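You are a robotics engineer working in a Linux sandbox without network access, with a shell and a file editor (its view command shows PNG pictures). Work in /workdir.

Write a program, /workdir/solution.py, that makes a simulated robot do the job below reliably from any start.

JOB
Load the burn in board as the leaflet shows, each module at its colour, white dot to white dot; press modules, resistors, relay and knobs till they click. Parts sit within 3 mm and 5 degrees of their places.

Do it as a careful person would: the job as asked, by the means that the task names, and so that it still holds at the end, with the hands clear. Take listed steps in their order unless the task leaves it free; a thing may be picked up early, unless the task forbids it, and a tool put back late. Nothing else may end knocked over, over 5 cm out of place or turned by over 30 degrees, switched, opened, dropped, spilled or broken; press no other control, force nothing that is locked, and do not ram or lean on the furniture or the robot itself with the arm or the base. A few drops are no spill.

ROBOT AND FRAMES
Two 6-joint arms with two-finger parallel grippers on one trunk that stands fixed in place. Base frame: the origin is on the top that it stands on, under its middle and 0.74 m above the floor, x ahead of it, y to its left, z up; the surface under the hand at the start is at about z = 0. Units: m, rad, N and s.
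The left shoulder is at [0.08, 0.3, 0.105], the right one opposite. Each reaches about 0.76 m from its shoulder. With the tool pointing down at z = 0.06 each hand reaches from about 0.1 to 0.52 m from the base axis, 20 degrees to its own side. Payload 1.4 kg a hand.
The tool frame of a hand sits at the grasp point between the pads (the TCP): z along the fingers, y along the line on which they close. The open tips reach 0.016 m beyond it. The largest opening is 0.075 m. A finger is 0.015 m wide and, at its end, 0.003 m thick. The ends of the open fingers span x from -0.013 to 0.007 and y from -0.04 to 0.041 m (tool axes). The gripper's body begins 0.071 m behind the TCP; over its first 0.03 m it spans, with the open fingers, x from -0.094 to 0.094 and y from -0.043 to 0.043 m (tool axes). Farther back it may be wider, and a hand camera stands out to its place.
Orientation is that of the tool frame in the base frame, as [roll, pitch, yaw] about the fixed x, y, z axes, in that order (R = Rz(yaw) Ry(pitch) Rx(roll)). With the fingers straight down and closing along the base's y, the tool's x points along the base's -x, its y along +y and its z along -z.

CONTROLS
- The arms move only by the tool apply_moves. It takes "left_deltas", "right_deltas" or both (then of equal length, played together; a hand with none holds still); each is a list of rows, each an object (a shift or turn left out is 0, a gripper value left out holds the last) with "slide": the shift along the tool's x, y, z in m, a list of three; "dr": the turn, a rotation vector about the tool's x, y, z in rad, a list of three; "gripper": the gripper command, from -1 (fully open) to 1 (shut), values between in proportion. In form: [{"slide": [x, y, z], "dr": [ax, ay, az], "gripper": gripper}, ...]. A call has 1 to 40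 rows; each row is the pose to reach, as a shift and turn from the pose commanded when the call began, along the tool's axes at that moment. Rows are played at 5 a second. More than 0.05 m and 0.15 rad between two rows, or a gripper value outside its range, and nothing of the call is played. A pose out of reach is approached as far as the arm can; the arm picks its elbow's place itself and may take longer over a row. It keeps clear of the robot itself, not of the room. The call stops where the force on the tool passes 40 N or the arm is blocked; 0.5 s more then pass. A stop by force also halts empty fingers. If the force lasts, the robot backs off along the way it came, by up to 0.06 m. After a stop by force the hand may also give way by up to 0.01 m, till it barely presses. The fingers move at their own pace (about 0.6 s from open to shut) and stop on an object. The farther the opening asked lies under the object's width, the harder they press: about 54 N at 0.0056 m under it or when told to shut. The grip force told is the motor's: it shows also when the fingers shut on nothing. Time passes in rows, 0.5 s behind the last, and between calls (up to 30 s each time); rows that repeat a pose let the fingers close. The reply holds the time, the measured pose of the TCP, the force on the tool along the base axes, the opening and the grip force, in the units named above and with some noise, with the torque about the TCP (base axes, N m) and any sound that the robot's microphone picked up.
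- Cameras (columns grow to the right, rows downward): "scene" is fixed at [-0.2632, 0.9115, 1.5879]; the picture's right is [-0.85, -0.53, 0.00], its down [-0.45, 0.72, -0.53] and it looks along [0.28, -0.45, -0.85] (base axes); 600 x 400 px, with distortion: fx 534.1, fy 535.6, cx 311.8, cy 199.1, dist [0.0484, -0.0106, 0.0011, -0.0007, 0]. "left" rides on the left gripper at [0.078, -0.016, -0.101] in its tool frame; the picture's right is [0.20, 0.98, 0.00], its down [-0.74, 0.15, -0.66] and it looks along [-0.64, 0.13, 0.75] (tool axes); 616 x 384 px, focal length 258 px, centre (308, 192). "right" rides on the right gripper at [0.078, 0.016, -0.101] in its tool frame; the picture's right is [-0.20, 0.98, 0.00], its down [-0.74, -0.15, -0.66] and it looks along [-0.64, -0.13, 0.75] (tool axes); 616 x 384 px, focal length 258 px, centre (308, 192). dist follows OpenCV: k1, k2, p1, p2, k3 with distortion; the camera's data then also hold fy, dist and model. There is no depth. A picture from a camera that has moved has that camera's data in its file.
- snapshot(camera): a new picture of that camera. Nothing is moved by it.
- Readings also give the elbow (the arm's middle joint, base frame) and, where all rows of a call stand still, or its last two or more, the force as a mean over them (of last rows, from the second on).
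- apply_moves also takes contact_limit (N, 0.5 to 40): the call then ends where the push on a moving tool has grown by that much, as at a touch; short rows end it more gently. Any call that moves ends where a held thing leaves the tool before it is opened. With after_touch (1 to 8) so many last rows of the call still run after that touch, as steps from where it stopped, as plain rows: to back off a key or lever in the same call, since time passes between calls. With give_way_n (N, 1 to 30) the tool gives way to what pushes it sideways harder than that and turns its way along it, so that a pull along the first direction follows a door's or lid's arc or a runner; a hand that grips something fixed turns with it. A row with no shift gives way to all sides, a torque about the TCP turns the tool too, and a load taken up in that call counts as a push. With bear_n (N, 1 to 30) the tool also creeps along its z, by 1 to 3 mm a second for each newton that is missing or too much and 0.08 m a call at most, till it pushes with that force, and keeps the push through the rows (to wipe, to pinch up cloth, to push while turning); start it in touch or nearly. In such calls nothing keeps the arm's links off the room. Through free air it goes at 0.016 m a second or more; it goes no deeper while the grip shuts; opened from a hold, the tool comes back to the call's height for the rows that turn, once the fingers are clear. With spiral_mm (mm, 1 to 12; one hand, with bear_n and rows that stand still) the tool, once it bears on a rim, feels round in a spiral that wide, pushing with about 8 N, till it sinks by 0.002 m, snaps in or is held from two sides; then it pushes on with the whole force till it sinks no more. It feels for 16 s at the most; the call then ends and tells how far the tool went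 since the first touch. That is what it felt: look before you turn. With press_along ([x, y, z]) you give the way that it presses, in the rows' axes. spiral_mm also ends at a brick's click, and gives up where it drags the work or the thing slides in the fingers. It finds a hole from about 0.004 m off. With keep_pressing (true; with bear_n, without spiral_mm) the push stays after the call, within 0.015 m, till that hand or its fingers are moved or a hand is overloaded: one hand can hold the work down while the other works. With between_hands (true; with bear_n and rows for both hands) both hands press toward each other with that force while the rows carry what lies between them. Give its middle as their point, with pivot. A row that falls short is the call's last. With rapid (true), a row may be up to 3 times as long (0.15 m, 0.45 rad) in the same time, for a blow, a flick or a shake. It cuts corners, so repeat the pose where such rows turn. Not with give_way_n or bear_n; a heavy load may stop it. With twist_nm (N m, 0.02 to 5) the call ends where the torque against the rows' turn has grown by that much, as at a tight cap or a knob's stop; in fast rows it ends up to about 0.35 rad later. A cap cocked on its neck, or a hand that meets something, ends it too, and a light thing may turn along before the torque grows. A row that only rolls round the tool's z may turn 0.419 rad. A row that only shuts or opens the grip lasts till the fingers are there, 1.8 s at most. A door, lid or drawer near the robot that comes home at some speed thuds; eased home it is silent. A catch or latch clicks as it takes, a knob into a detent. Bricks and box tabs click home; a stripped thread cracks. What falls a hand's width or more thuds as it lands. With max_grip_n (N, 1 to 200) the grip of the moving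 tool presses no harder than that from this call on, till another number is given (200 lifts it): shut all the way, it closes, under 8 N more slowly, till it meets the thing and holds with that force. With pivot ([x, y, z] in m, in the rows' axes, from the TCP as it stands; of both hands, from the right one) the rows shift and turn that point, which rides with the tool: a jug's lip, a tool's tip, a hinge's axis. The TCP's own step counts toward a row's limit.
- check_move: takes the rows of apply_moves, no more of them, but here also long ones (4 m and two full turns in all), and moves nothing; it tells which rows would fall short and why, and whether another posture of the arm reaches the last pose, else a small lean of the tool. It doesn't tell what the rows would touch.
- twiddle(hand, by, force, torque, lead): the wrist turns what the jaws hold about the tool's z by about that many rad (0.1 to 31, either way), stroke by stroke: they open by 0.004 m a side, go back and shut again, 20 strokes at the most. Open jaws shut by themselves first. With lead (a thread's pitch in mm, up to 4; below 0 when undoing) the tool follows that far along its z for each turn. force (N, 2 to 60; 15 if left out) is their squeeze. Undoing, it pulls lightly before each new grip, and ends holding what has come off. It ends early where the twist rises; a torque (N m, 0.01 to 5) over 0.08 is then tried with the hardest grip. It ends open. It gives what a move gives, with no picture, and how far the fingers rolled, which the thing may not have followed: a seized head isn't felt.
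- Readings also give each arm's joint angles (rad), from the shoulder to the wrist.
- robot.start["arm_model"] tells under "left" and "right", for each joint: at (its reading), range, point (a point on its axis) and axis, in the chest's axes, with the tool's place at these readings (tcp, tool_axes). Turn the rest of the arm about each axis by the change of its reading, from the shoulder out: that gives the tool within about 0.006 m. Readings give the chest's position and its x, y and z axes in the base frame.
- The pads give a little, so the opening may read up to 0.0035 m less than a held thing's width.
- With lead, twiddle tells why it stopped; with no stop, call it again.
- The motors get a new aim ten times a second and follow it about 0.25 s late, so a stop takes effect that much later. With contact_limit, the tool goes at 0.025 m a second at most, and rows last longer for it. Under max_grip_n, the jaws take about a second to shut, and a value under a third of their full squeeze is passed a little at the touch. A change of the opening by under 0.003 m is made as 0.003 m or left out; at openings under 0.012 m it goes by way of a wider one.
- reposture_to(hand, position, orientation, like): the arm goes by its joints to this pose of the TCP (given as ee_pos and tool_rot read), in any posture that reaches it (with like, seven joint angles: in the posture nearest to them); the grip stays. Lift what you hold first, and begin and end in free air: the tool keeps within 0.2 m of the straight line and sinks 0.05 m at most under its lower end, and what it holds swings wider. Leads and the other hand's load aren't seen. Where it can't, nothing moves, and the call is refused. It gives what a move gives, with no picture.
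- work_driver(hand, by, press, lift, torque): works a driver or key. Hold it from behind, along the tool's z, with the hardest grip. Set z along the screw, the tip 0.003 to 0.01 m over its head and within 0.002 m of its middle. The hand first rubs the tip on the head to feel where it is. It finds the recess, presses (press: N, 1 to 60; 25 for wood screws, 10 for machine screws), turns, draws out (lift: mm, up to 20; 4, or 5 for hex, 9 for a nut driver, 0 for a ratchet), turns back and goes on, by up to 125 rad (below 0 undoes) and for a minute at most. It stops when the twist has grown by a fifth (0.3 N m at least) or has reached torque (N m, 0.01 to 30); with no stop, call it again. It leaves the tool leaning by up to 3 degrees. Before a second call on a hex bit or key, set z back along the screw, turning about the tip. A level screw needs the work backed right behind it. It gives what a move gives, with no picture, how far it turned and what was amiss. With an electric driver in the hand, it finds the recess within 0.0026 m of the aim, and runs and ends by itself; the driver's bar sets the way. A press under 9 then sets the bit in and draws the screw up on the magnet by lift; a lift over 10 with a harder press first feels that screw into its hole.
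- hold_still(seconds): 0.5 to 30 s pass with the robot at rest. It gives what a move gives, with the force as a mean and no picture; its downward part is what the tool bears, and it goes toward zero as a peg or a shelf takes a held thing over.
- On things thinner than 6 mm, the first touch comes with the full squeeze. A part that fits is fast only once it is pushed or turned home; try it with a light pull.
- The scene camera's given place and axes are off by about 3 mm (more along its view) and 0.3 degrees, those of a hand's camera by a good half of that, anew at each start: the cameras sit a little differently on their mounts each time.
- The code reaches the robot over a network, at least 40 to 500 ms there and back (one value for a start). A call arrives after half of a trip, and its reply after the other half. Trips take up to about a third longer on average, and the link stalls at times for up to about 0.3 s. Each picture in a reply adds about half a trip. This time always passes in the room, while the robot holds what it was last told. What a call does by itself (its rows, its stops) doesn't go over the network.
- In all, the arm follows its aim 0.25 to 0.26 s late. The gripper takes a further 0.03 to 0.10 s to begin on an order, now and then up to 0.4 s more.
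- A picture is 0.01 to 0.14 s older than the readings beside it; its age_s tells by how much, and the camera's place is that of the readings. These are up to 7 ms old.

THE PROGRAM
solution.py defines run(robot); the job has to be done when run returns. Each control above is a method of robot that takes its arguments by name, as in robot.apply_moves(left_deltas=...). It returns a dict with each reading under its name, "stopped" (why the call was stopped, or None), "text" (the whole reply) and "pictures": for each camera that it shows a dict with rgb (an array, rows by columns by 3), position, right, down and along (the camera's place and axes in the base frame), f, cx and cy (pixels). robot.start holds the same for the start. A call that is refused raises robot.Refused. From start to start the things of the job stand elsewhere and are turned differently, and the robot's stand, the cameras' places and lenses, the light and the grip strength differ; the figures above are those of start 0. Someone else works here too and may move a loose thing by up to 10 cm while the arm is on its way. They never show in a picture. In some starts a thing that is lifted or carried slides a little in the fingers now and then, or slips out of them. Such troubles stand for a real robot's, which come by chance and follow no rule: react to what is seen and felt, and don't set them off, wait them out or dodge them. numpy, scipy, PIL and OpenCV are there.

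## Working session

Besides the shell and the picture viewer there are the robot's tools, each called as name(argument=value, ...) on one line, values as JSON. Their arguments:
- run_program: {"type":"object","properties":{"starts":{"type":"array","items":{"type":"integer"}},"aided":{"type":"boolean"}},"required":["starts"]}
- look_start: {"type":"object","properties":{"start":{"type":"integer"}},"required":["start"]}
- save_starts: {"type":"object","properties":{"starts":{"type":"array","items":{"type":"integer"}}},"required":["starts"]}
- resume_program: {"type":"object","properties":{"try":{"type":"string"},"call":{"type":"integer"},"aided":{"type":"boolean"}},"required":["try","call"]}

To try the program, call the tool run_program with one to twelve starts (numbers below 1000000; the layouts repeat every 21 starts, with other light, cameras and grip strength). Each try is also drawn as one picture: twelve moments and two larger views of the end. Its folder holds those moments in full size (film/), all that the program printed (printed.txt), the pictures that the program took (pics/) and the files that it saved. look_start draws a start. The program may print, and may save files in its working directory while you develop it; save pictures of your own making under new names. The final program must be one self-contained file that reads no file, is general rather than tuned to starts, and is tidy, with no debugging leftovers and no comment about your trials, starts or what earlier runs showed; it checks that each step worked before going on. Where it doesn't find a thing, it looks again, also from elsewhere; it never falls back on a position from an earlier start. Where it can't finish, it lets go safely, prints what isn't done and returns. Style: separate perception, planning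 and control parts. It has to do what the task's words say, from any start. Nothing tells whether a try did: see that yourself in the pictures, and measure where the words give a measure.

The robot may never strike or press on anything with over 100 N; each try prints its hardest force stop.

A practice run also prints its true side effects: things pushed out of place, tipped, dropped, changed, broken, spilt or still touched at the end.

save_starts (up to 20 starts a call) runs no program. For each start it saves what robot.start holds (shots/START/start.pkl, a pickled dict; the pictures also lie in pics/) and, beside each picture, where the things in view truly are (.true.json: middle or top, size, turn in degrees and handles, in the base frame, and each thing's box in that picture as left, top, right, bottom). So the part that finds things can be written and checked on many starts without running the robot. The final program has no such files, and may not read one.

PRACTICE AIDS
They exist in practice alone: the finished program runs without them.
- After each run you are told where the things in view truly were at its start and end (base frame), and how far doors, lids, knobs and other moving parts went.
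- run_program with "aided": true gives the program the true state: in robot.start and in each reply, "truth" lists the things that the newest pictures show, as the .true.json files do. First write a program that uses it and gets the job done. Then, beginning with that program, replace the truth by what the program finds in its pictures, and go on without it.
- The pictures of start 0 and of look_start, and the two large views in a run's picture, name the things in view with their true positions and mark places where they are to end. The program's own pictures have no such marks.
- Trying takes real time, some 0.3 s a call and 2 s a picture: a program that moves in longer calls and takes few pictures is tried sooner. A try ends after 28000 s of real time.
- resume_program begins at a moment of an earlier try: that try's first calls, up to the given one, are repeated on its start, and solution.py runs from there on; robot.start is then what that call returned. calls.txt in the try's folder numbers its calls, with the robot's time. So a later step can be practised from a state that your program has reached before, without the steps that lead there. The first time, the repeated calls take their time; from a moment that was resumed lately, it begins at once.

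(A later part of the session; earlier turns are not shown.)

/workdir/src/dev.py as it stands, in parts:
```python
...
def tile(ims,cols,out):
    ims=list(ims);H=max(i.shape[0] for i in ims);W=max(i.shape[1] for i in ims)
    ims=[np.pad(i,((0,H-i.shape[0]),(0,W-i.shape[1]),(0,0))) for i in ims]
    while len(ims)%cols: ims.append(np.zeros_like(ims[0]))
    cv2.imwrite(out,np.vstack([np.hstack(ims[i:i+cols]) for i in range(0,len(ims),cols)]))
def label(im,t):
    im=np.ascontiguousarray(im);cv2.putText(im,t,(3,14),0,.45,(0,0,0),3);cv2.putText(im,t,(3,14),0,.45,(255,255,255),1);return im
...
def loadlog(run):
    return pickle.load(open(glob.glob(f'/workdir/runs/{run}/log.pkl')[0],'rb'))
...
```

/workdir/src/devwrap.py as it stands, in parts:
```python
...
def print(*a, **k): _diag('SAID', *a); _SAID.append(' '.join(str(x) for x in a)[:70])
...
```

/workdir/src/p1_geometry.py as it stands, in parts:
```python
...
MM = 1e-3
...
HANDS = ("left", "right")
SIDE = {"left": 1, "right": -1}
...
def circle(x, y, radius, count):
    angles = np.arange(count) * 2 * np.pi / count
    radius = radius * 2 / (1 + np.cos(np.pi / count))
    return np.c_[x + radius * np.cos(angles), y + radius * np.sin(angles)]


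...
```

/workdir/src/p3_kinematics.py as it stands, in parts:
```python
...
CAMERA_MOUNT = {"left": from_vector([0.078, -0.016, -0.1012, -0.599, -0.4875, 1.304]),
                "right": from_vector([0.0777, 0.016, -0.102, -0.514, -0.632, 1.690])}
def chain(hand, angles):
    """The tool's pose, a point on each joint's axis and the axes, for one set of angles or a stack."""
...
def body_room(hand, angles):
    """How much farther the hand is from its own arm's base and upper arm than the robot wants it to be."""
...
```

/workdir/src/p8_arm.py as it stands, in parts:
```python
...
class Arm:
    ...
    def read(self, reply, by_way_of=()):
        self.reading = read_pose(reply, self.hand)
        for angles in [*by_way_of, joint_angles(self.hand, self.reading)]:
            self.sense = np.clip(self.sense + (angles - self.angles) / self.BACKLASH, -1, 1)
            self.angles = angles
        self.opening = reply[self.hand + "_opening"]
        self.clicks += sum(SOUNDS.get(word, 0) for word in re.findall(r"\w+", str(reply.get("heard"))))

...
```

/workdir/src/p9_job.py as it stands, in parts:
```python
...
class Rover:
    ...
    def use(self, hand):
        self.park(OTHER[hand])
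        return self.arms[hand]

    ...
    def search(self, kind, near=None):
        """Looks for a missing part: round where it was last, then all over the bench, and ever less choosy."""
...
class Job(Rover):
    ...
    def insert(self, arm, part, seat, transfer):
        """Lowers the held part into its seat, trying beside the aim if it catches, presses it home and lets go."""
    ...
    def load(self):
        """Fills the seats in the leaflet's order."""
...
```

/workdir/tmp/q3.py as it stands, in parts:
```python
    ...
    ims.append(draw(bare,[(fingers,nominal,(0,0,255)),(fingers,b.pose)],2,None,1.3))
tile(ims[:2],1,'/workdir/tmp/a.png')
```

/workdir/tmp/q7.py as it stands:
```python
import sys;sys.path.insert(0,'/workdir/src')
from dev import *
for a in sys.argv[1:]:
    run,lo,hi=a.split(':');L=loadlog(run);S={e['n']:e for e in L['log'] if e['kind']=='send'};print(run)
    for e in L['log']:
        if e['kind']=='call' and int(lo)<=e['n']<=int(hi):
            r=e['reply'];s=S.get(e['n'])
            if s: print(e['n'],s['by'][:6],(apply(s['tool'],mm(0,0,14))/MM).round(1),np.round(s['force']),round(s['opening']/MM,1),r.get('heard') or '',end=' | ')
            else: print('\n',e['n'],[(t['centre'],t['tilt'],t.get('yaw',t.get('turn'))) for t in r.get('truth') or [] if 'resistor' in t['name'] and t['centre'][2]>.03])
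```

```bash
cd /workdir && python tmp/q7.py 018_start49:247:256; echo; cat > tmp/q12.py <<'E'
import sys;sys.path.insert(0,'/workdir/src')
from dev import *
bad,good=pickle.load(open('tmp/body.pkl','rb'))
def feats(h,c):
    T,J,_=chain(h,c);s=np.array([1,SIDE[h],1])
    P={'j3':J[...,3,:],'j4':J[...,4,:],'flange':(T@(-0.044,0,-0.13,1))[...,:3],'mid':(T@(-0.03,0,-0.05,1))[...,:3],'cam':(T@CAMERA_MOUNT[h])[...,:3,3],'tip':T[...,:3,3],
       'b+':(T@(0.094,0,-0.085,1))[...,:3],'b-':(T@(-0.094,0,-0.085,1))[...,:3]}
    return {k:v*s for k,v in P.items()}
for run,n,h,c,a,s in bad:
    print(run,n,' '.join('%s%s'%(k,(v/MM).round().astype(int)) for k,v in feats(h,c).items()))
G={h:np.array([c for hh,c in good if hh==h]) for h in HANDS}
F={h:feats(h,G[h]) for h in HANDS}
for k in F['left']:
    P=np.vstack([F[h][k] for h in HANDS]);B=np.array([feats(h,c)[k] for _,_,h,c,_,_ in bad])
    r=np.hypot(P[:,0],P[:,1]);print(k,'pole good min',np.sort(r)[[0,10,100]].round(3),'bad',np.hypot(B[:,0],B[:,1]).round(3))
    r=np.hypot(P[:,0]-.06,P[:,1]-.3);print(k,'   base good min',np.sort(r)[[0,10,100]].round(3),'bad',np.hypot(B[:,0]-.06,B[:,1]-.3).round(3))
E
python tmp/q12.py
```

```text
018_start49

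 247 [([0.318, -0.008, 0.038], 0, 90.0), ([0.318, -0.104, 0.038], 0, -90.0), ([0.318, -0.056, 0.038], 0, 91.0), ([0.318, -0.152, 0.038], 0, -90.0)]
248 follow [ 191.4 -457.3   26. ] [ 1. -0.  2.] 37.0  | 249 nudge [ 191.2 -460.1   28.6] [ 0. -1. -2.] 37.0  | 250 follow [ 191.8 -454.    12.4] [-2.  5. 16.] 36.6  | 251 nudge [ 192.3 -453.5   12.4] [-3. 11. 25.] 36.0  | 252 nudge [ 192.6 -454.7   14.2] [-4. 13. 28.] 35.6  | 253 nudge [ 192.  -455.    18.5] [-4.  2.  7.] 36.6  | 254 follow [ 192.2 -456.7   43.8] [-1.  1. -2.] 37.0  | 
 255 [([0.318, -0.008, 0.038], 0, 90.0), ([0.318, -0.104, 0.038], 0, -90.0), ([0.318, -0.056, 0.038], 0, 91.0), ([0.318, -0.152, 0.038], 0, -90.0)]
256 follow [ 191.  -460.7   39.3] [-2. -3.  1.] 37.0  | 
013_start0 135 j3[165 245 227] j4[164 246 153] flange[153 225 126] mid[121 170  75] cam[101 127 186] tip[ 91 123  57] b+[ 75 117 183] b-[162 228  59]
015_start6 377 j3[ -1 116 202] j4[  7 138 132] flange[ 32 139 106] mid[ 97 141  57] cam[140 146 170] tip[153 140  42] b+[163 130 168] b-[ 26 145  39]
016_start9 164 j3[ 10 116 219] j4[ 15 134 148] flange[ 37 135 119] mid[ 98 136  65] cam[151 136 174] tip[153 134  45] b+[173 119 169] b-[ 26 143  53]
018_start15 248 j3[250 235 254] j4[227 243 184] flange[212 233 152] mid[168 209  88] cam[103 180 186] tip[123 188  58] b+[ 77 187 177] b-[237 234  89]
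018_start15 271 j3[ 68  83 280] j4[ 67 101 208] flange[ 71 110 173] mid[ 90 139 100] cam[146 211 178] tip[116 171  59] b+[171 215 165] b-[ 42  87 118]
018_start15 276 j3[ 55 151 278] j4[ 55 153 204] flange[ 58 153 168] mid[ 76 162  89] cam[157 229 148] tip[105 177  42] b+[180 223 133] b-[ 18 129 120]
018_start48 157 j3[ 11 117 219] j4[ 16 137 149] flange[ 41 139 122] mid[105 142  73] cam[150 148 184] tip[161 142  56] b+[173 132 182] b-[ 34 145  55]
018_start48 577 j3[140 171 256] j4[141 169 182] flange[145 171 146] mid[139 171  65] cam[ 33 130 105] tip[115 167  12] b+[ 15 143  86] b-[198 183 107]
018_start48 582 j3[ 82 157 280] j4[ 82 158 206] flange[ 79 158 169] mid[ 86 162  89] cam[191 202 133] tip[112 169  36] b+[210 190 114] b-[ 27 147 128]
018_start48 588 j3[ 95 162 270] j4[ 95 161 196] flange[108 164 163] mid[123 167  83] cam[ 10 125  93] tip[113 164  25] b+[ -2 138  71] b-[169 178 138]
018_start48 593 j3[133 159 284] j4[128 167 210] flange[116 165 176] mid[102 166  96] cam[214 208 109] tip[113 171  39] b+[227 195  87] b-[ 55 152 150]
018_start50 182 j3[ 25 117 239] j4[ 27 129 166] flange[ 48 129 136] mid[104 134  78] cam[159 169 180] tip[157 141  54] b+[184 157 176] b-[ 33 121  71]
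j3 pole good min [0.094 0.098 0.111] bad [0.296 0.116 0.116 0.343 0.107 0.161 0.117 0.221 0.178 0.187 0.207 0.12 ]
j3    base good min [0.012 0.051 0.093] bad [0.119 0.194 0.191 0.2   0.217 0.149 0.19  0.152 0.144 0.142 0.159 0.186]
j4 pole good min [0.093 0.109 0.121] bad [0.296 0.139 0.134 0.332 0.121 0.162 0.138 0.22  0.178 0.187 0.211 0.131]
j4    base good min [0.034 0.083 0.116] bad [0.117 0.17  0.173 0.177 0.199 0.148 0.168 0.154 0.143 0.143 0.15  0.175]
flange pole good min [0.106 0.119 0.129] bad [0.272 0.143 0.14  0.315 0.131 0.164 0.145 0.224 0.177 0.196 0.202 0.138]
flange    base good min [0.057 0.099 0.126] bad [0.119 0.163 0.167 0.166 0.19  0.147 0.162 0.154 0.143 0.144 0.146 0.171]
mid pole good min [0.108 0.112 0.141] bad [0.209 0.171 0.168 0.268 0.165 0.178 0.177 0.221 0.183 0.207 0.195 0.17 ]
mid    base good min [0.101 0.12  0.13 ] bad [0.144 0.163 0.168 0.142 0.164 0.139 0.165 0.151 0.141 0.147 0.141 0.172]
cam pole good min [0.086 0.089 0.096] bad [0.162 0.203 0.203 0.208 0.256 0.277 0.211 0.135 0.278 0.125 0.298 0.232]
cam    base good min [0.006 0.019 0.023] bad [0.177 0.173 0.187 0.127 0.124 0.12  0.177 0.172 0.164 0.182 0.18  0.164]
tip pole good min [0.101 0.105 0.134] bad [0.153 0.207 0.203 0.225 0.207 0.206 0.215 0.203 0.202 0.199 0.204 0.211]
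tip    base good min [0.081 0.083 0.115] bad [0.18  0.185 0.19  0.128 0.14  0.131 0.188 0.144 0.141 0.146 0.14  0.186]
b+ pole good min [0.076 0.082 0.09 ] bad [0.138 0.208 0.21  0.202 0.275 0.287 0.217 0.144 0.283 0.138 0.299 0.242]
b+    base good min [0.002 0.007 0.007] bad [0.184 0.199 0.213 0.115 0.14  0.142 0.203 0.163 0.186 0.173 0.197 0.19 ]
b- pole good min [0.065 0.075 0.096] bad [0.28  0.147 0.145 0.333 0.096 0.13  0.149 0.27  0.149 0.245 0.162 0.125]
b-    base good min [0.123 0.132 0.143] bad [0.124 0.159 0.161 0.189 0.214 0.176 0.157 0.18  0.157 0.164 0.148 0.181]
```

```bash
cd /workdir && cat > tmp/q13.py <<'E'
import sys;sys.path.insert(0,'/workdir/src')
from dev import *
bad,good=pickle.load(open('tmp/body.pkl','rb'))
m={'left':np.array([-1,1,1,1,-1,-1]),'right':np.ones(6)}
G=np.array([c*m[h] for h,c in good])
for run,n,h,c,a,s in bad:
    c=c*m[h];d=np.linalg.norm((G-c)[:,1:]*(1,1,.7,.5,.3),axis=1);far=np.abs(G[:,0]-c[0])>.4
    k=np.where(far,d,9).argmin();print(c.round(2),'other pan:',G[k].round(2),'%.2f'%d[k])
print(np.percentile(G[:,2],[50,90,99,99.9]))
E
python tmp/q13.py; head -40 src/exp6.py; grep -n check_move src/*.py | head
```

```text
[ 0.48 -0.51  2.77  0.9   0.72 -1.42] other pan: [-0.49 -0.29  2.59  0.8   0.7  -1.61] 0.30
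[ 1.89 -0.06  2.59  0.94 -0.7   1.2 ] other pan: [ 0.46 -0.11  2.51  0.84 -0.62  1.4 ] 0.14
[ 1.84 -0.13  2.56  0.96 -0.63  1.33] other pan: [ 0.45 -0.12  2.5   0.84 -0.61  1.38] 0.10
[ 0.33 -0.17  2.44  1.2   0.39 -0.59] other pan: [-0.12 -0.13  2.42  1.31  0.19 -0.32] 0.16
[ 1.54 -0.15  2.31  1.23 -0.12  0.8 ] other pan: [ 0.91 -0.15  2.23  1.13 -0.09  0.52] 0.14
[ 1.6  -0.45  2.52  1.09 -0.07  1.01] other pan: [-0.28 -0.43  2.43  1.    0.06  1.17] 0.14
[ 1.83 -0.13  2.57  1.   -0.7   1.25] other pan: [ 0.43 -0.14  2.49  0.86 -0.59  1.33] 0.14
[ 1.02 -0.4   2.58  0.94 -0.11 -1.23] other pan: [-0.65 -0.44  2.6   0.94 -0.18 -1.01] 0.09
[ 1.42 -0.47  2.53  1.1   0.08  1.49] other pan: [-0.25 -0.49  2.46  1.02  0.05  1.49] 0.09
[ 1.32 -0.47  2.56  1.04 -0.37 -1.55] other pan: [-0.66 -0.45  2.57  0.98 -0.18 -1.01] 0.19
[ 1.1  -0.41  2.48  1.2   0.32  1.83] other pan: [ 0.3  -0.39  2.39  1.07  0.27  1.85] 0.13
[ 1.76 -0.2   2.53  0.97 -0.59  1.13] other pan: [ 0.35 -0.19  2.44  0.92 -0.53  1.2 ] 0.10
[1.6803 2.1738 2.5598 2.759 ]


def run(robot):
    arms = {h: Arm(robot, h) for h in HANDS}
    for a in arms.values():
        a.take_command(); a.follow(joint_line(a.angles, PARK[a.hand]))
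    rng = np.random.default_rng(0); out = []
    for h, a in arms.items():
        N = 200000
        q = rng.uniform((-2.0, -1.3, 0.6, -1.5, -1.0, -2.05), (2.0, 1.6, 3.0, 1.53, 1.0, 2.05), (N, 6))
        T = chain(h, q)[0]; p = T[:, :3, 3]
        near = (np.linalg.norm(p[:, :2] - ARM_BASE[h][:2], axis=1) < 0.28) | ((p[:, 0] < 0.25) & (p[:, 1] * SIDE[h] < 0.2)) | (p[:, 1] * SIDE[h] < -0.12)
        ok = near & (p[:, 2] > 0.0) & (p[:, 2] < 0.25) & (T[:, 2, 2] < -0.55) & (p[:, 0] > 0.04)
        q, T = q[ok][:3200], T[ok][:3200]; left = np.ones(len(q), bool); here = chain(h, a.command)[0]
        while left.sum() > 100:
            cur, ids, turned, went = here, [], 0, 0
            while len(ids) < 40:
                d, ang = gap(cur, T); k = np.argmin(np.where(left, d * 4 + ang, 1e9))
                turned += ang[k]; went += d[k]
                if turned > 11 or went > 3.8: break
                ids.append(k); left[k] = False; cur = T[k]
            m = to_vector(inverse(here) @ T[ids])
            try: r = robot._r.check_move(**{h + '_deltas': [dict(slide=x[:3].tolist(), dr=x[3:].tolist()) for x in m]})
            except Exception as e: print(e); continue
            out.append((h, q[ids], r['text']))
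    print(len(out), out[3][2][:900])
    _note('checks', data=out)
src/exp6.py:23:            try: r = robot._r.check_move(**{h + '_deltas': [dict(slide=x[:3].tolist(), dr=x[3:].tolist()) for x in m]})
```

```bash
cd /workdir && cat > tmp/q14.py <<'E'
import sys;sys.path.insert(0,'/workdir/src')
from dev import *
for run in sorted(os.listdir('runs')):
    if run>'013' or run<'006' or not os.path.exists(f'runs/{run}/log.pkl'): continue
    L=loadlog(run)
    if isinstance(L,dict):
        c=[e for e in L['log'] if e['kind']=='checks']
        if c: print(run,len(c[0]['data']));pickle.dump(c[0]['data'],open('tmp/checks.pkl','wb'));print(c[0]['data'][5][2][:1500]);break
E
python tmp/q14.py; ls tmp/*.py | tr '\n' ' '
```

```text
012_start0 170
left hand would fall short: row 9, 10, 15 (row 9: the arm would meet the robot's body; short by 0.014 m and 0.157 rad; another posture of the arm reaches the last pose)
tmp/a.py tmp/bl.py tmp/blk.py tmp/board0.py tmp/board1.py tmp/board2.py tmp/board3.py tmp/col.py tmp/col2.py tmp/col3.py tmp/cv.py tmp/det.py tmp/e3.py tmp/e4.py tmp/ed.py tmp/ev.py tmp/ex.py tmp/fb.py tmp/fing.py tmp/fl.py tmp/fl2.py tmp/fl3.py tmp/fr.py tmp/fv.py tmp/kcal.py tmp/ke.py tmp/kin0.py tmp/kn.py tmp/kp.py tmp/kt.py tmp/lag.py tmp/lag2.py tmp/lb.py tmp/lb2.py tmp/lb3.py tmp/m.py tmp/mem.py tmp/mem2.py tmp/mont.py tmp/mt.py tmp/nc.py tmp/obs.py tmp/pl.py tmp/q.py tmp/q1.py tmp/q10.py tmp/q11.py tmp/q12.py tmp/q13.py tmp/q14.py tmp/q2.py tmp/q3.py tmp/q4.py tmp/q5.py tmp/q6.py tmp/q7.py tmp/q8.py tmp/q9.py tmp/reach.py tmp/rp.py tmp/rp2.py tmp/rp3.py tmp/rs.py tmp/rs2.py tmp/rs3.py tmp/sc.py tmp/sc2.py tmp/sf.py tmp/sh.py tmp/slide.py tmp/st.py tmp/sv.py tmp/t1.py tmp/txt.py tmp/txt2.py tmp/undef.py tmp/v.py tmp/wh.py tmp/z.py 
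```

```bash
cd /workdir && cat > tmp/q15.py <<'E'
import sys;sys.path.insert(0,'/workdir/src')
from dev import *
from scipy.optimize import minimize
D=pickle.load(open('tmp/checks.pkl','rb'));bad,good=pickle.load(open('tmp/body.pkl','rb'))
m={'left':np.array([-1,1,1,1,-1,-1]),'right':np.ones(6)}
Q=[];Y=[]
for h,q,t in D:
    r=re.search(r'short: row ([\d, ]+)',t);rows=[int(x)-1 for x in re.findall(r'\d+',r.group(1))] if r else []
    y=np.zeros(len(q));y[rows]=1;Q+=list(q*m[h]);Y+=list(y)
Q=np.array(Q);Y=np.array(Y);room=body_room('right',Q)
print(len(Q),Y.sum())
for lo,hi in [(-1,-.03),(-.03,-.02),(-.02,-.01),(-.01,0),(0,.01),(.01,.02),(.02,.03),(.03,.05),(.05,1)]:
    s=(room>lo)&(room<=hi);print(lo,hi,s.sum(),Y[s].sum())
s=(room>0.0)&(Y>0)
T,J,_=chain('right',Q[s])
for q,t,j,r in list(zip(Q[s],T,J,room[s]))[:70]: print(q.round(2),(t[:3,3]/MM).round(),(j[3]/MM).round(),'%.0f'%(r/MM))
E
python tmp/q15.py
```

```text
6038 3249.0
-1 -0.03 991 991.0
-0.03 -0.02 251 246.0
-0.02 -0.01 244 224.0
-0.01 0 271 209.0
0 0.01 285 188.0
0.01 0.02 280 156.0
0.02 0.03 282 122.0
0.03 0.05 599 233.0
0.05 1 2835 880.0
[-1.41 -0.84  2.75  0.54  0.28  1.26] [ 102. -517.   60.] [  72. -374.  257.] 50
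[-1.35 -0.58  2.73  0.34  0.42  1.19] [ 142. -533.   37.] [  84. -411.  241.] 74
[-0.98 -0.46  2.56  0.38  0.18  0.98] [ 207. -531.   60.] [ 140. -420.  269.] 95
[-0.69 -0.94  2.99  0.19 -0.19  0.64] [ 188. -480.   30.] [ 100. -333.  201.] 15
[-0.38 -0.76  2.55  0.66 -0.48  0.4 ] [ 207. -458.  113.] [ 143. -333.  303.] 3
[-0.41 -0.62  2.37  0.6  -0.45  0.41] [ 248. -478.  156.] [ 168. -347.  336.] 51
[-0.66 -0.8   2.3   0.96 -0.15  0.37] [ 184. -446.  155.] [ 117. -344.  365.] 13
[-0.85 -0.46  2.08  0.96 -0.07  0.41] [ 198. -504.  168.] [ 158. -413.  391.] 71
[-0.45 -1.19  2.09  1.33  0.3   0.46] [ 158. -312.  223.] [  -3. -270.  402.] 16
[-0.48 -1.05  2.44  1.15  0.68 -0.59] [ 203. -235.  162.] [  80. -310.  339.] 36
[-0.37 -1.16  2.67  0.98  0.59 -0.49] [ 202. -238.  103.] [  78. -307.  286.] 9
[-0.34  0.07  2.35  1.25  0.01 -0.53] [ 155. -308.   37.] [ 293. -382.  224.] 14
[-0.59  0.11  2.17  1.36 -0.28 -0.28] [ 142. -397.   65.] [ 288. -453.  252.] 5
[-1.73 -0.99  2.59  1.    0.33  1.55] [  45. -471.   90.] [  53. -346.  302.] 18
[-0.73 -0.85  2.57  1.08 -0.6   0.56] [  62. -454.  103.] [ 115. -349.  302.] 7
[-1.02 -0.36  2.76  0.37 -0.66  0.61] [  47. -512.   24.] [ 132. -416.  213.] 13
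[-0.2  -0.52  2.32  1.36 -0.89  0.13] [ 127. -450.  164.] [ 199. -329.  338.] 1
[-0.02 -0.33  2.43  0.97 -0.05  0.9 ] [ 224. -346.   42.] [ 236. -303.  282.] 41
[ 0.48 -0.29  2.36  0.9  -0.1   0.44] [ 243. -245.   51.] [ 227. -213.  292.] 14
[ 0.44 -0.26  2.31  0.77 -0.09  0.43] [ 287. -229.   63.] [ 238. -215.  301.] 43
[ 0.34 -0.3   2.3   0.74 -0.25  0.62] [ 314. -281.   86.] [ 239. -238.  311.] 67
[-0.43 -1.26  2.55  1.41  0.85 -1.19] [ 158. -178.  164.] [  49. -295.  310.] 9
[-0.14 -0.53  2.66  0.76 -0.22 -0.58] [ 207. -334.   11.] [ 185. -318.  254.] 2
[ 0.02 -0.36  2.54  0.65 -0.26 -0.75] [ 264. -308.   19.] [ 222. -296.  260.] 58
[-1.34 -0.58  2.8   0.31 -0.05  0.66] [  76. -518.   11.] [  85. -404.  226.] 22
[-1.73 -1.04  2.98  0.38  0.5   1.15] [  71. -511.   32.] [  53. -342.  207.] 14
[-1.37 -0.97  2.86  0.41 -0.04  1.08] [  59. -522.   58.] [  71. -353.  233.] 36
[-1.41 -0.52  2.58  0.58 -0.05  1.15] [  49. -537.   55.] [  81. -431.  272.] 83
[-1.5  -0.52  2.66  0.63  0.08  1.48] [  43. -515.   26.] [  69. -427.  253.] 63
[-1.1  -0.5   2.44  0.99 -0.31  0.87] [  59. -483.   82.] [ 125. -428.  305.] 49
[-0.69 -0.65  2.27  1.37 -0.26  0.55] [ 101. -419.  133.] [ 142. -368.  364.] 20
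[-0.52 -0.37  2.45  1.15 -0.12  0.62] [ 133. -394.   52.] [ 205. -384.  284.] 3
[-0.13 -0.11  2.13  1.28 -0.31  0.24] [ 211. -381.   96.] [ 295. -330.  316.] 19
[-0.38  0.04  2.38  1.03 -0.88  0.29] [ 144. -480.   74.] [ 280. -387.  224.] 17
[-0.62  0.19  2.27  0.9  -0.94  0.35] [ 135. -529.   62.] [ 280. -458.  210.] 48
[-1.   -0.06  2.6   0.22 -0.81  1.08] [  61. -576.   44.] [ 164. -463.  201.] 90
[-0.97 -0.11  2.64  0.28 -0.86  0.89] [  52. -552.   43.] [ 162. -450.  200.] 58
[-1.    0.08  2.37  0.55 -0.61  0.97] [  86. -573.   26.] [ 191. -505.  217.] 111
[-0.82  0.14  2.34  1.   -0.59  0.64] [  84. -493.   35.] [ 235. -487.  211.] 53
[-0.71 -0.16  2.37  1.15 -0.41  0.77] [  99. -458.   65.] [ 219. -437.  267.] 41
[ 0.69 -0.62  2.8   0.33  0.02 -0.57] [ 208. -144.   13.] [ 138. -236.  228.] 37
[ 0.96 -0.57  2.88  0.07 -0.13 -0.83] [191. -92.  12.] [ 116. -219.  208.] 65
[ 0.65 -0.37  2.71  0.08  0.38 -0.58] [219. -75.  37.] [ 174. -214.  225.] 77
[ 0.85 -0.15  2.45  0.15  0.25 -0.83] [221. -10.  51.] [ 195. -148.  246.] 151
[ 0.5  -0.06  2.33  0.54  0.68 -0.33] [226. -76.  59.] [ 262. -188.  256.] 83
[ 1.28 -0.23  2.14  1.35 -0.54 -0.17] [ 177. -188.  124.] [121. -98. 337.] 3
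[ 0.11 -0.47  2.46  0.64 -0.2   0.23] [ 291. -318.   71.] [ 208. -283.  296.] 16
[-0.16 -0.46  2.64  0.34 -0.15  0.74] [ 295. -392.   39.] [ 196. -322.  249.] 55
[-0.39 -0.65  2.47  0.6   0.13  0.84] [ 287. -404.  108.] [ 165. -343.  312.] 64
[-0.62 -0.93  2.74  0.63  0.33  0.94] [ 233. -399.   61.] [ 109. -335.  262.] 24
[-0.75 -0.92  2.85  0.65  0.48  1.15] [ 214. -388.   23.] [ 105. -342.  236.] 15
[ 0.14 -0.99  2.66  0.8   0.23  0.88] [ 235. -270.   76.] [ 108. -293.  284.] 4
[-0.27 -0.76  2.6   0.74  0.41  1.11] [ 262. -325.   72.] [ 146. -324.  288.] 44
[-0.4  -0.88  2.82  0.55  0.65  1.28] [ 268. -316.   50.] [ 122. -326.  242.] 33
[-0.44 -0.56  2.83  0.18  0.73  1.23] [ 309. -330.   34.] [ 155. -345.  217.] 64
[-0.43 -0.67  2.43  0.74  0.62  1.05] [ 296. -338.  128.] [ 158. -345.  326.] 71
[-0.55 -1.04  2.59  0.92  0.66  1.05] [ 236. -325.  113.] [  90. -319.  305.] 6
[-0.67 -1.1   2.44  1.26  0.61  1.33] [ 193. -329.  132.] [  68. -306.  339.] 6
[-0.08 -0.96  2.43  1.04  0.42  0.91] [ 223. -277.  131.] [ 102. -304.  341.] 4
[-0.   -0.69  2.04  1.26  0.46  0.84] [ 233. -256.  201.] [ 137. -300.  421.] 59
[-0.24 -0.6   1.8   1.51  0.52  1.3 ] [ 233. -295.  246.] [ 135. -318.  468.] 111
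[-0.53 -0.22  1.69  1.46  0.78  1.6 ] [ 319. -353.  231.] [ 232. -402.  448.] 149
[-0.73 -0.41  1.98  1.32  0.8   1.61] [ 281. -379.  194.] [ 180. -407.  408.] 124
[-0.58 -0.32  2.07  1.1   0.62  1.31] [ 301. -381.  144.] [ 218. -403.  371.] 123
[-0.45 -0.34  1.93  1.11  0.16  0.98] [ 291. -420.  177.] [ 221. -377.  408.] 126
[-0.24 -0.26  2.    1.19 -0.01  0.86] [ 271. -388.  137.] [ 257. -349.  378.] 95
[-0.22 -0.58  2.13  1.25 -0.16  0.86] [ 213. -396.  163.] [ 176. -326.  392.] 77
[-0.46 -0.54  2.1   1.35  0.17  1.38] [ 212. -393.  155.] [ 175. -357.  395.] 70
[ 0.05 -0.18  2.21  1.52  0.25 -0.14] [ 142. -248.  113.] [ 279. -289.  308.] 3
[-0.14 -0.02  2.02  1.42  0.24 -0.17] [ 221. -276.  109.] [ 320. -337.  322.] 34
```

```bash
cd /workdir && cat > tmp/q16.py <<'E'
import sys;sys.path.insert(0,'/workdir/src')
from dev import *
bad,good=pickle.load(open('tmp/body.pkl','rb'))
m={'left':np.array([-1,1,1,1,-1,-1]),'right':np.ones(6)}
G=np.array([c*m[h] for h,c in good]);B=np.array([c*m[h] for _,_,h,c,_,_ in bad])
G=G[(G[:,0]>0.9)&(G[:,2]>2.05)];G=G[np.unique((G/.08).round(),axis=0,return_index=True)[1]]
def f(Q):
    T,J,_=chain('right',Q)
    return {'j3':J[:,3],'j4':J[:,4],'fl':(T@(-0.044,0,-0.13,1))[:,:3],'mid':(T@(-0.03,0,-0.05,1))[:,:3],'cam':(T@CAMERA_MOUNT['right'])[:,:3,3],'tip':T[:,:3,3]}
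FG,FB=f(G),f(B);print(len(G))
import matplotlib;matplotlib.use('Agg');import matplotlib.pyplot as plt
fig,ax=plt.subplots(2,4,figsize=(16,8))
for i,k in enumerate(['j4','fl','mid','cam']):
    for r,(a,b) in enumerate([(0,1),(0,2)]):
        ax[r,i].plot(FG[k][:,a],FG[k][:,b],'g.',ms=3);ax[r,i].plot(FB[k][:,a],FB[k][:,b],'rx');ax[r,i].set_title(k+' xyz'[a+1]+' xyz'[b+1]);ax[r,i].axis('equal')
plt.tight_layout();plt.savefig('tmp/a.png',dpi=75)
E
python tmp/q16.py
```

```text
2784Traceback (most recent call last):
  File "/workdir/tmp/q16.py", line 11, in <module>
    import matplotlib;matplotlib.use('Agg');import matplotlib.pyplot as plt
    ^^^^^^^^^^^^^^^^^
ModuleNotFoundError: No module named 'matplotlib'
```

```bash
cd /workdir && python - <<'E'
s=open('tmp/q16.py').read()
s=s[:s.index('import matplotlib')]+'''
ims=[]
for a,b in [(0,1),(0,2)]:
  for k in ['j4','fl','mid','cam']:
    im=np.full((360,360,3),255,np.uint8);o=np.array([-.08,-.36 if b==1 else -0.0])
    px=lambda p:tuple(((p[[a,b]]-o)*1000*(1,-1)+(0,360)).astype(int))
    for p in FG[k]: cv2.circle(im,px(p),1,(0,160,0),-1)
    for i,p in enumerate(FB[k]): cv2.putText(im,'%x'%i,tuple(np.array(px(p))+(-4,4)),0,.5,(0,0,255),2)
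    cv2.circle(im,px(np.array([0,0,.105])),5,(255,0,0),1);cv2.circle(im,px(np.array([.06,-.3,.105])),5,(255,0,0),-1)
    ims.append(label(im,k))
tile(ims,4,'tmp/a.png')
'''
open('tmp/q16.py','w').write(s)
E
python tmp/q16.py
```

```text
2784
```

View /workdir/tmp/a.png

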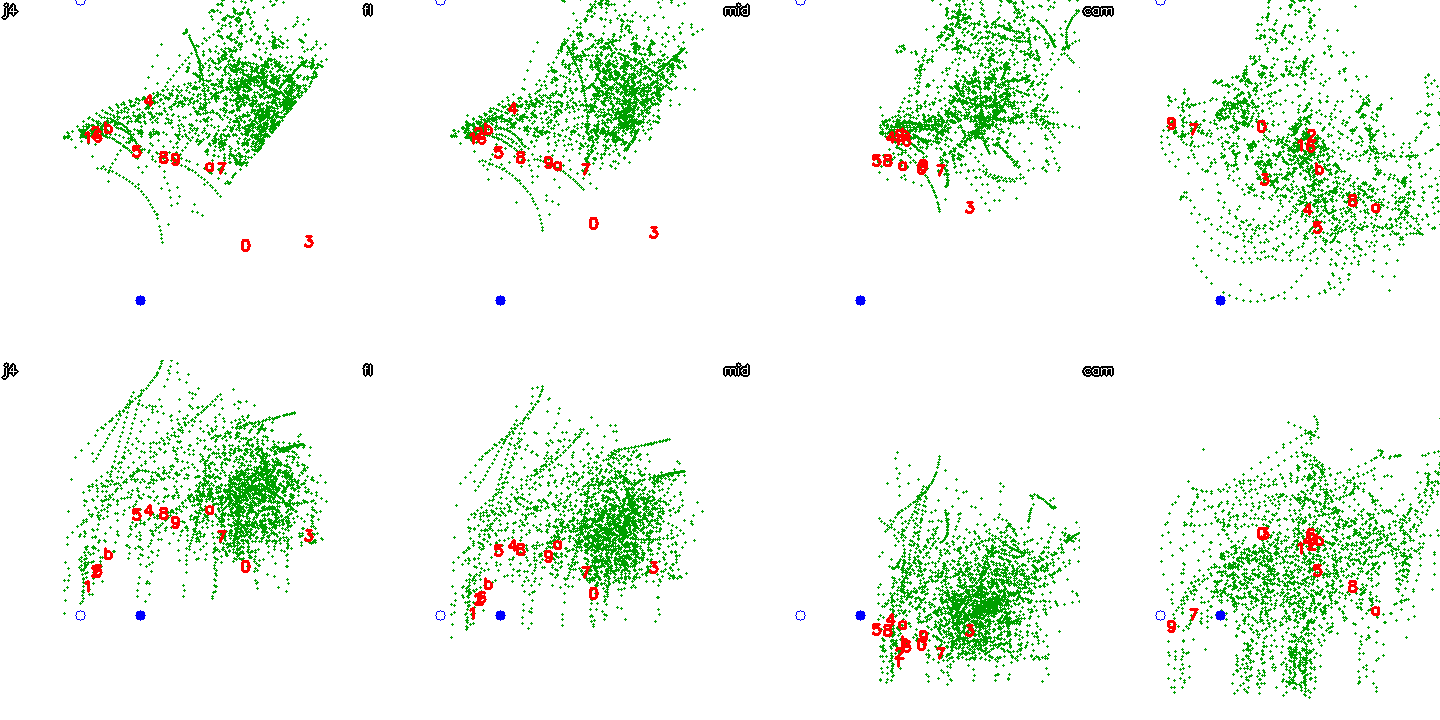

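```bash
cd /workdir && cat tmp/ed.py | head -30; cat tmp/v.py; python tmp/v.py 1 018_start49:247,255,257; cat src/p5_perceive.py
```

```text
def sub(f,a,b,n=1):
    s=open(f).read();assert s.count(a)>=1,(f,a);open(f,'w').write(s.replace(a,b) if n==0 else s.replace(a,b,n))
def cut(f,a,b,new):
    s=open(f).read();i=s.index(a);j=s.index(b,i) if b else len(s);open(f,'w').write(s[:i]+new+s[j:])

import glob
def rep(a,b):
    fs=[f for f in sorted(glob.glob('/workdir/src/p[0-9]*.py')) if a in open(f).read()];assert len(fs)==1 and open(fs[0]).read().count(a)==1,(fs,a);sub(fs[0],a,b)
def span(a,b,new):
    fs=[f for f in sorted(glob.glob('/workdir/src/p[0-9]*.py')) if a in open(f).read()];assert len(fs)==1,(fs,a);cut(fs[0],a,b,new)
"v.py scale run:n[,n..] ... shows logged hand pictures"
import sys;sys.path.insert(0,'/workdir/src')
from dev import *
sc=float(sys.argv[1]);ims=[]
for a in sys.argv[2:]:
    run,ns=a.split(':');ns=[int(x) for x in ns.split(',')];L=loadlog(run);al=[e['n'] for e in L['log'] if e['kind']=='view'];ns=[max(m for m in al if m<=n) for n in ns]
    L,arms,vs=logviews(run,L,lambda e:e['n'] in ns);by={e['n']:e['by'] for e in L['log'] if e['kind']=='view'}
    ims+=[label(draw(v,[],sc,None,1.3),'%s %d %s'%(run,v.n,by[v.n])) for v in vs]
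tile(ims,max(1,int(1250/ims[0].shape[1])),'/workdir/tmp/a.png')


class HandView(View):
    """A picture from a hand's camera, with the readings of its arm."""

    def __init__(self, picture, arm, angles):
        self.picture, self.arm, self.hand = picture, arm, arm.hand
        self.angles, self.sense, self.opening = angles, arm.sense.copy(), arm.opening
        self.renew()

    def renew(self):
        """Takes the colour balance and the camera's pose from what is now known of the arm."""
        self.mount = self.arm.mount
        super().__init__(self.picture, self.arm.gain, hand_shape(round(self.opening / MM)), inverse(self.mount))
        self.place()

    def place(self):
        self.tool = self.arm.calibration.tool(self.angles, self.sense)
        self.camera = self.tool @ self.mount


def colour_balance(views):
    """The gains that give the bench its usual colour in a camera's pictures."""
    points = bench_grid(0.01)[12:50, 22:-22].reshape(-1, 3)
    colours = np.vstack([sample(view.picture["rgb"], view.project(points[view.sees(points)])) for view in views])
    red, green, blue = colours.T.astype(float)
    bench = colours[(blue > 0.97 * red) & (blue > 0.97 * green) & (blue < 1.9 * red) & (blue > 45)]
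    return BENCH_COLOUR / np.median(bench, axis=0) if len(bench) > 100 else np.ones(3)


def fit_mount(views):
    """Where the camera sits on the tool, from the outline of the open fingers, which alone stay sharp in a blend of its pictures."""
    nominal, fingers = inverse(CAMERA_MOUNT[views[0].hand]), Shape()
    fingers.edges = hand_shape(WIDEST / MM).edges
    prior = adjoint(nominal).T @ spread(*mm(2.5, 2.5, 3.5, 3, 3, 3)) @ adjoint(nominal)
    blend = View(dict(views[0].picture, rgb=np.mean([view.picture["rgb"] for view in views], axis=0, dtype=np.float32)))
    starts = pose(None, mm(*itertools.product((-4, 0, 4), (-4, 0, 4), range(-12, 13, 4)))) @ nominal
    fits = [fit_edges(blend, fingers, start, prior, reaches=(7, 5, 3, 2, 1.5, 1.5), anchor=nominal) for start in starts]
    best = max(fits, key=lambda fit: fit.quality)
    return inverse(best.pose if best.quality > 0.55 else nominal)


def bench_grid(cell):
    """Level points all over the bench, in rows along x and columns along y."""
    x, y = np.mgrid[-0.02:0.78:cell, -0.62:0.62:cell]
    return np.stack([x, y, 0 * x], axis=-1)


def from_above(view, maps, grid, height):
    """Some of a view's maps, laid on a level grid at this height."""
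    local = apply(inverse(view.camera), grid + height * UP)
    uv = view.pixels(local)
    return np.array([sample(image, uv) for image in maps]) * (local[..., 2] > 0.03)


def camera_doubt(T, shift_sigma, turn_sigma):
    """Moves in the frame of a thing, at T in the camera's frame, that stand for errors of the camera's pose."""
    return adjoint(inverse(T)) @ np.diag([shift_sigma] * 3 + [turn_sigma] * 3)


def board_is_sure(fit, least=70):
    return fit.quality > 0.52 and fit.count > least


def search_board(view, shape, guess, slack, blockers=None):
    """Fits the board near a guess, in the camera's frame, that may be off by slack times a few millimetres."""
    def fit_from(start, reaches):
        return fit_edges(view, shape, start, spread(*[0.02] * 3, *[0.2] * 3), blockers, reaches)

    root = np.hstack([np.diag([2 * MM, 2 * MM, 0, 0, 0, 0.006])[:, [0, 1, 5]], camera_doubt(guess, MM, 0.007)]) * slack
    rng, best = np.random.default_rng(0), fit_from(guess, (4, 3, 2, 1.5))
    for attempt in range(6):
        if best.quality > 0.72:
            break
        start = guess @ from_vector(root @ rng.standard_normal(9) * 0.7 * (attempt > 0))
        near = search_pose(view, shape, start, root, rounds=12, count=160, blurs=(5, 3, 2, 1))
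        best = max(best, fit_from(near, (5, 4, 3, 2, 1.5, 1.5)), key=lambda fit: fit.quality)
    if slack > 2 and board_is_sure(best):
        others = [fit_from(best.pose @ shift(x), (2, 1.5)) for x in (COLUMNS[:2] - COLUMNS[1::-1])]
        best = max([best] + others, key=lambda fit: fit.quality)
    return best


def find_board(view, shape):
    """Seeks the board all over the bench in one picture; gives its fit, or None."""
    cell, size = 6 * MM, 29
    grid = bench_grid(cell)
    tops = {colour: rows[rows[:, 5] > 0.5] for colour, rows in shape.patches.items()}
    seen = {colour: from_above(view, [view.evidence(colour, 2.0)], grid, BOARD_TOP + rows[:, 2].mean())[0]
            for colour, rows in tops.items() if len(rows)}
    peaks = []
    for yaw in np.arange(0, 360, 6) * DEG:
        score = 0
        for colour in seen:
            cells = np.round(apply(turn(2, yaw), tops[colour][:, :3])[:, :2] / cell).astype(int) + size
            kernel = np.zeros((2 * size + 1, 2 * size + 1), np.float32)
            np.add.at(kernel, tuple(cells.T), tops[colour][:, 6])
            score = score + cv2.filter2D(seen[colour], -1, kernel, borderType=cv2.BORDER_CONSTANT)
        peaks.append((score.max(), *grid.reshape(-1, 3)[score.argmax(), :2], yaw))
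    best = max(peaks)
    if best[0] < 0.12 * sum(rows[:, 6].sum() for rows in tops.values()):
        return None
    opposite = max(peak for peak in peaks if np.cos(peak[3] - best[3]) < -0.9)
    fits = [search_board(view, shape, inverse(view.camera) @ planar(x, y, yaw, BOARD_TOP), 4) for _, x, y, yaw in (best, opposite)]
    best = max(fits, key=lambda fit: fit.quality)
    return best if best.quality > 0.68 and best.count > 400 else None


def sighting(view, fit):
    """What a fit of the board tells about its arm, allowing for what the arm's model cannot hold."""
    seen = view.mount @ fit.pose
    doubt = camera_doubt(seen, 0.4 * MM, 0.0015)
    covariance = 4 * np.linalg.inv(fit.information + spread(*[0.1] * 6)) + doubt @ doubt.T
    return Sighting(view.hand, view.angles, view.sense, seen, np.linalg.inv(np.linalg.cholesky(covariance)))
```

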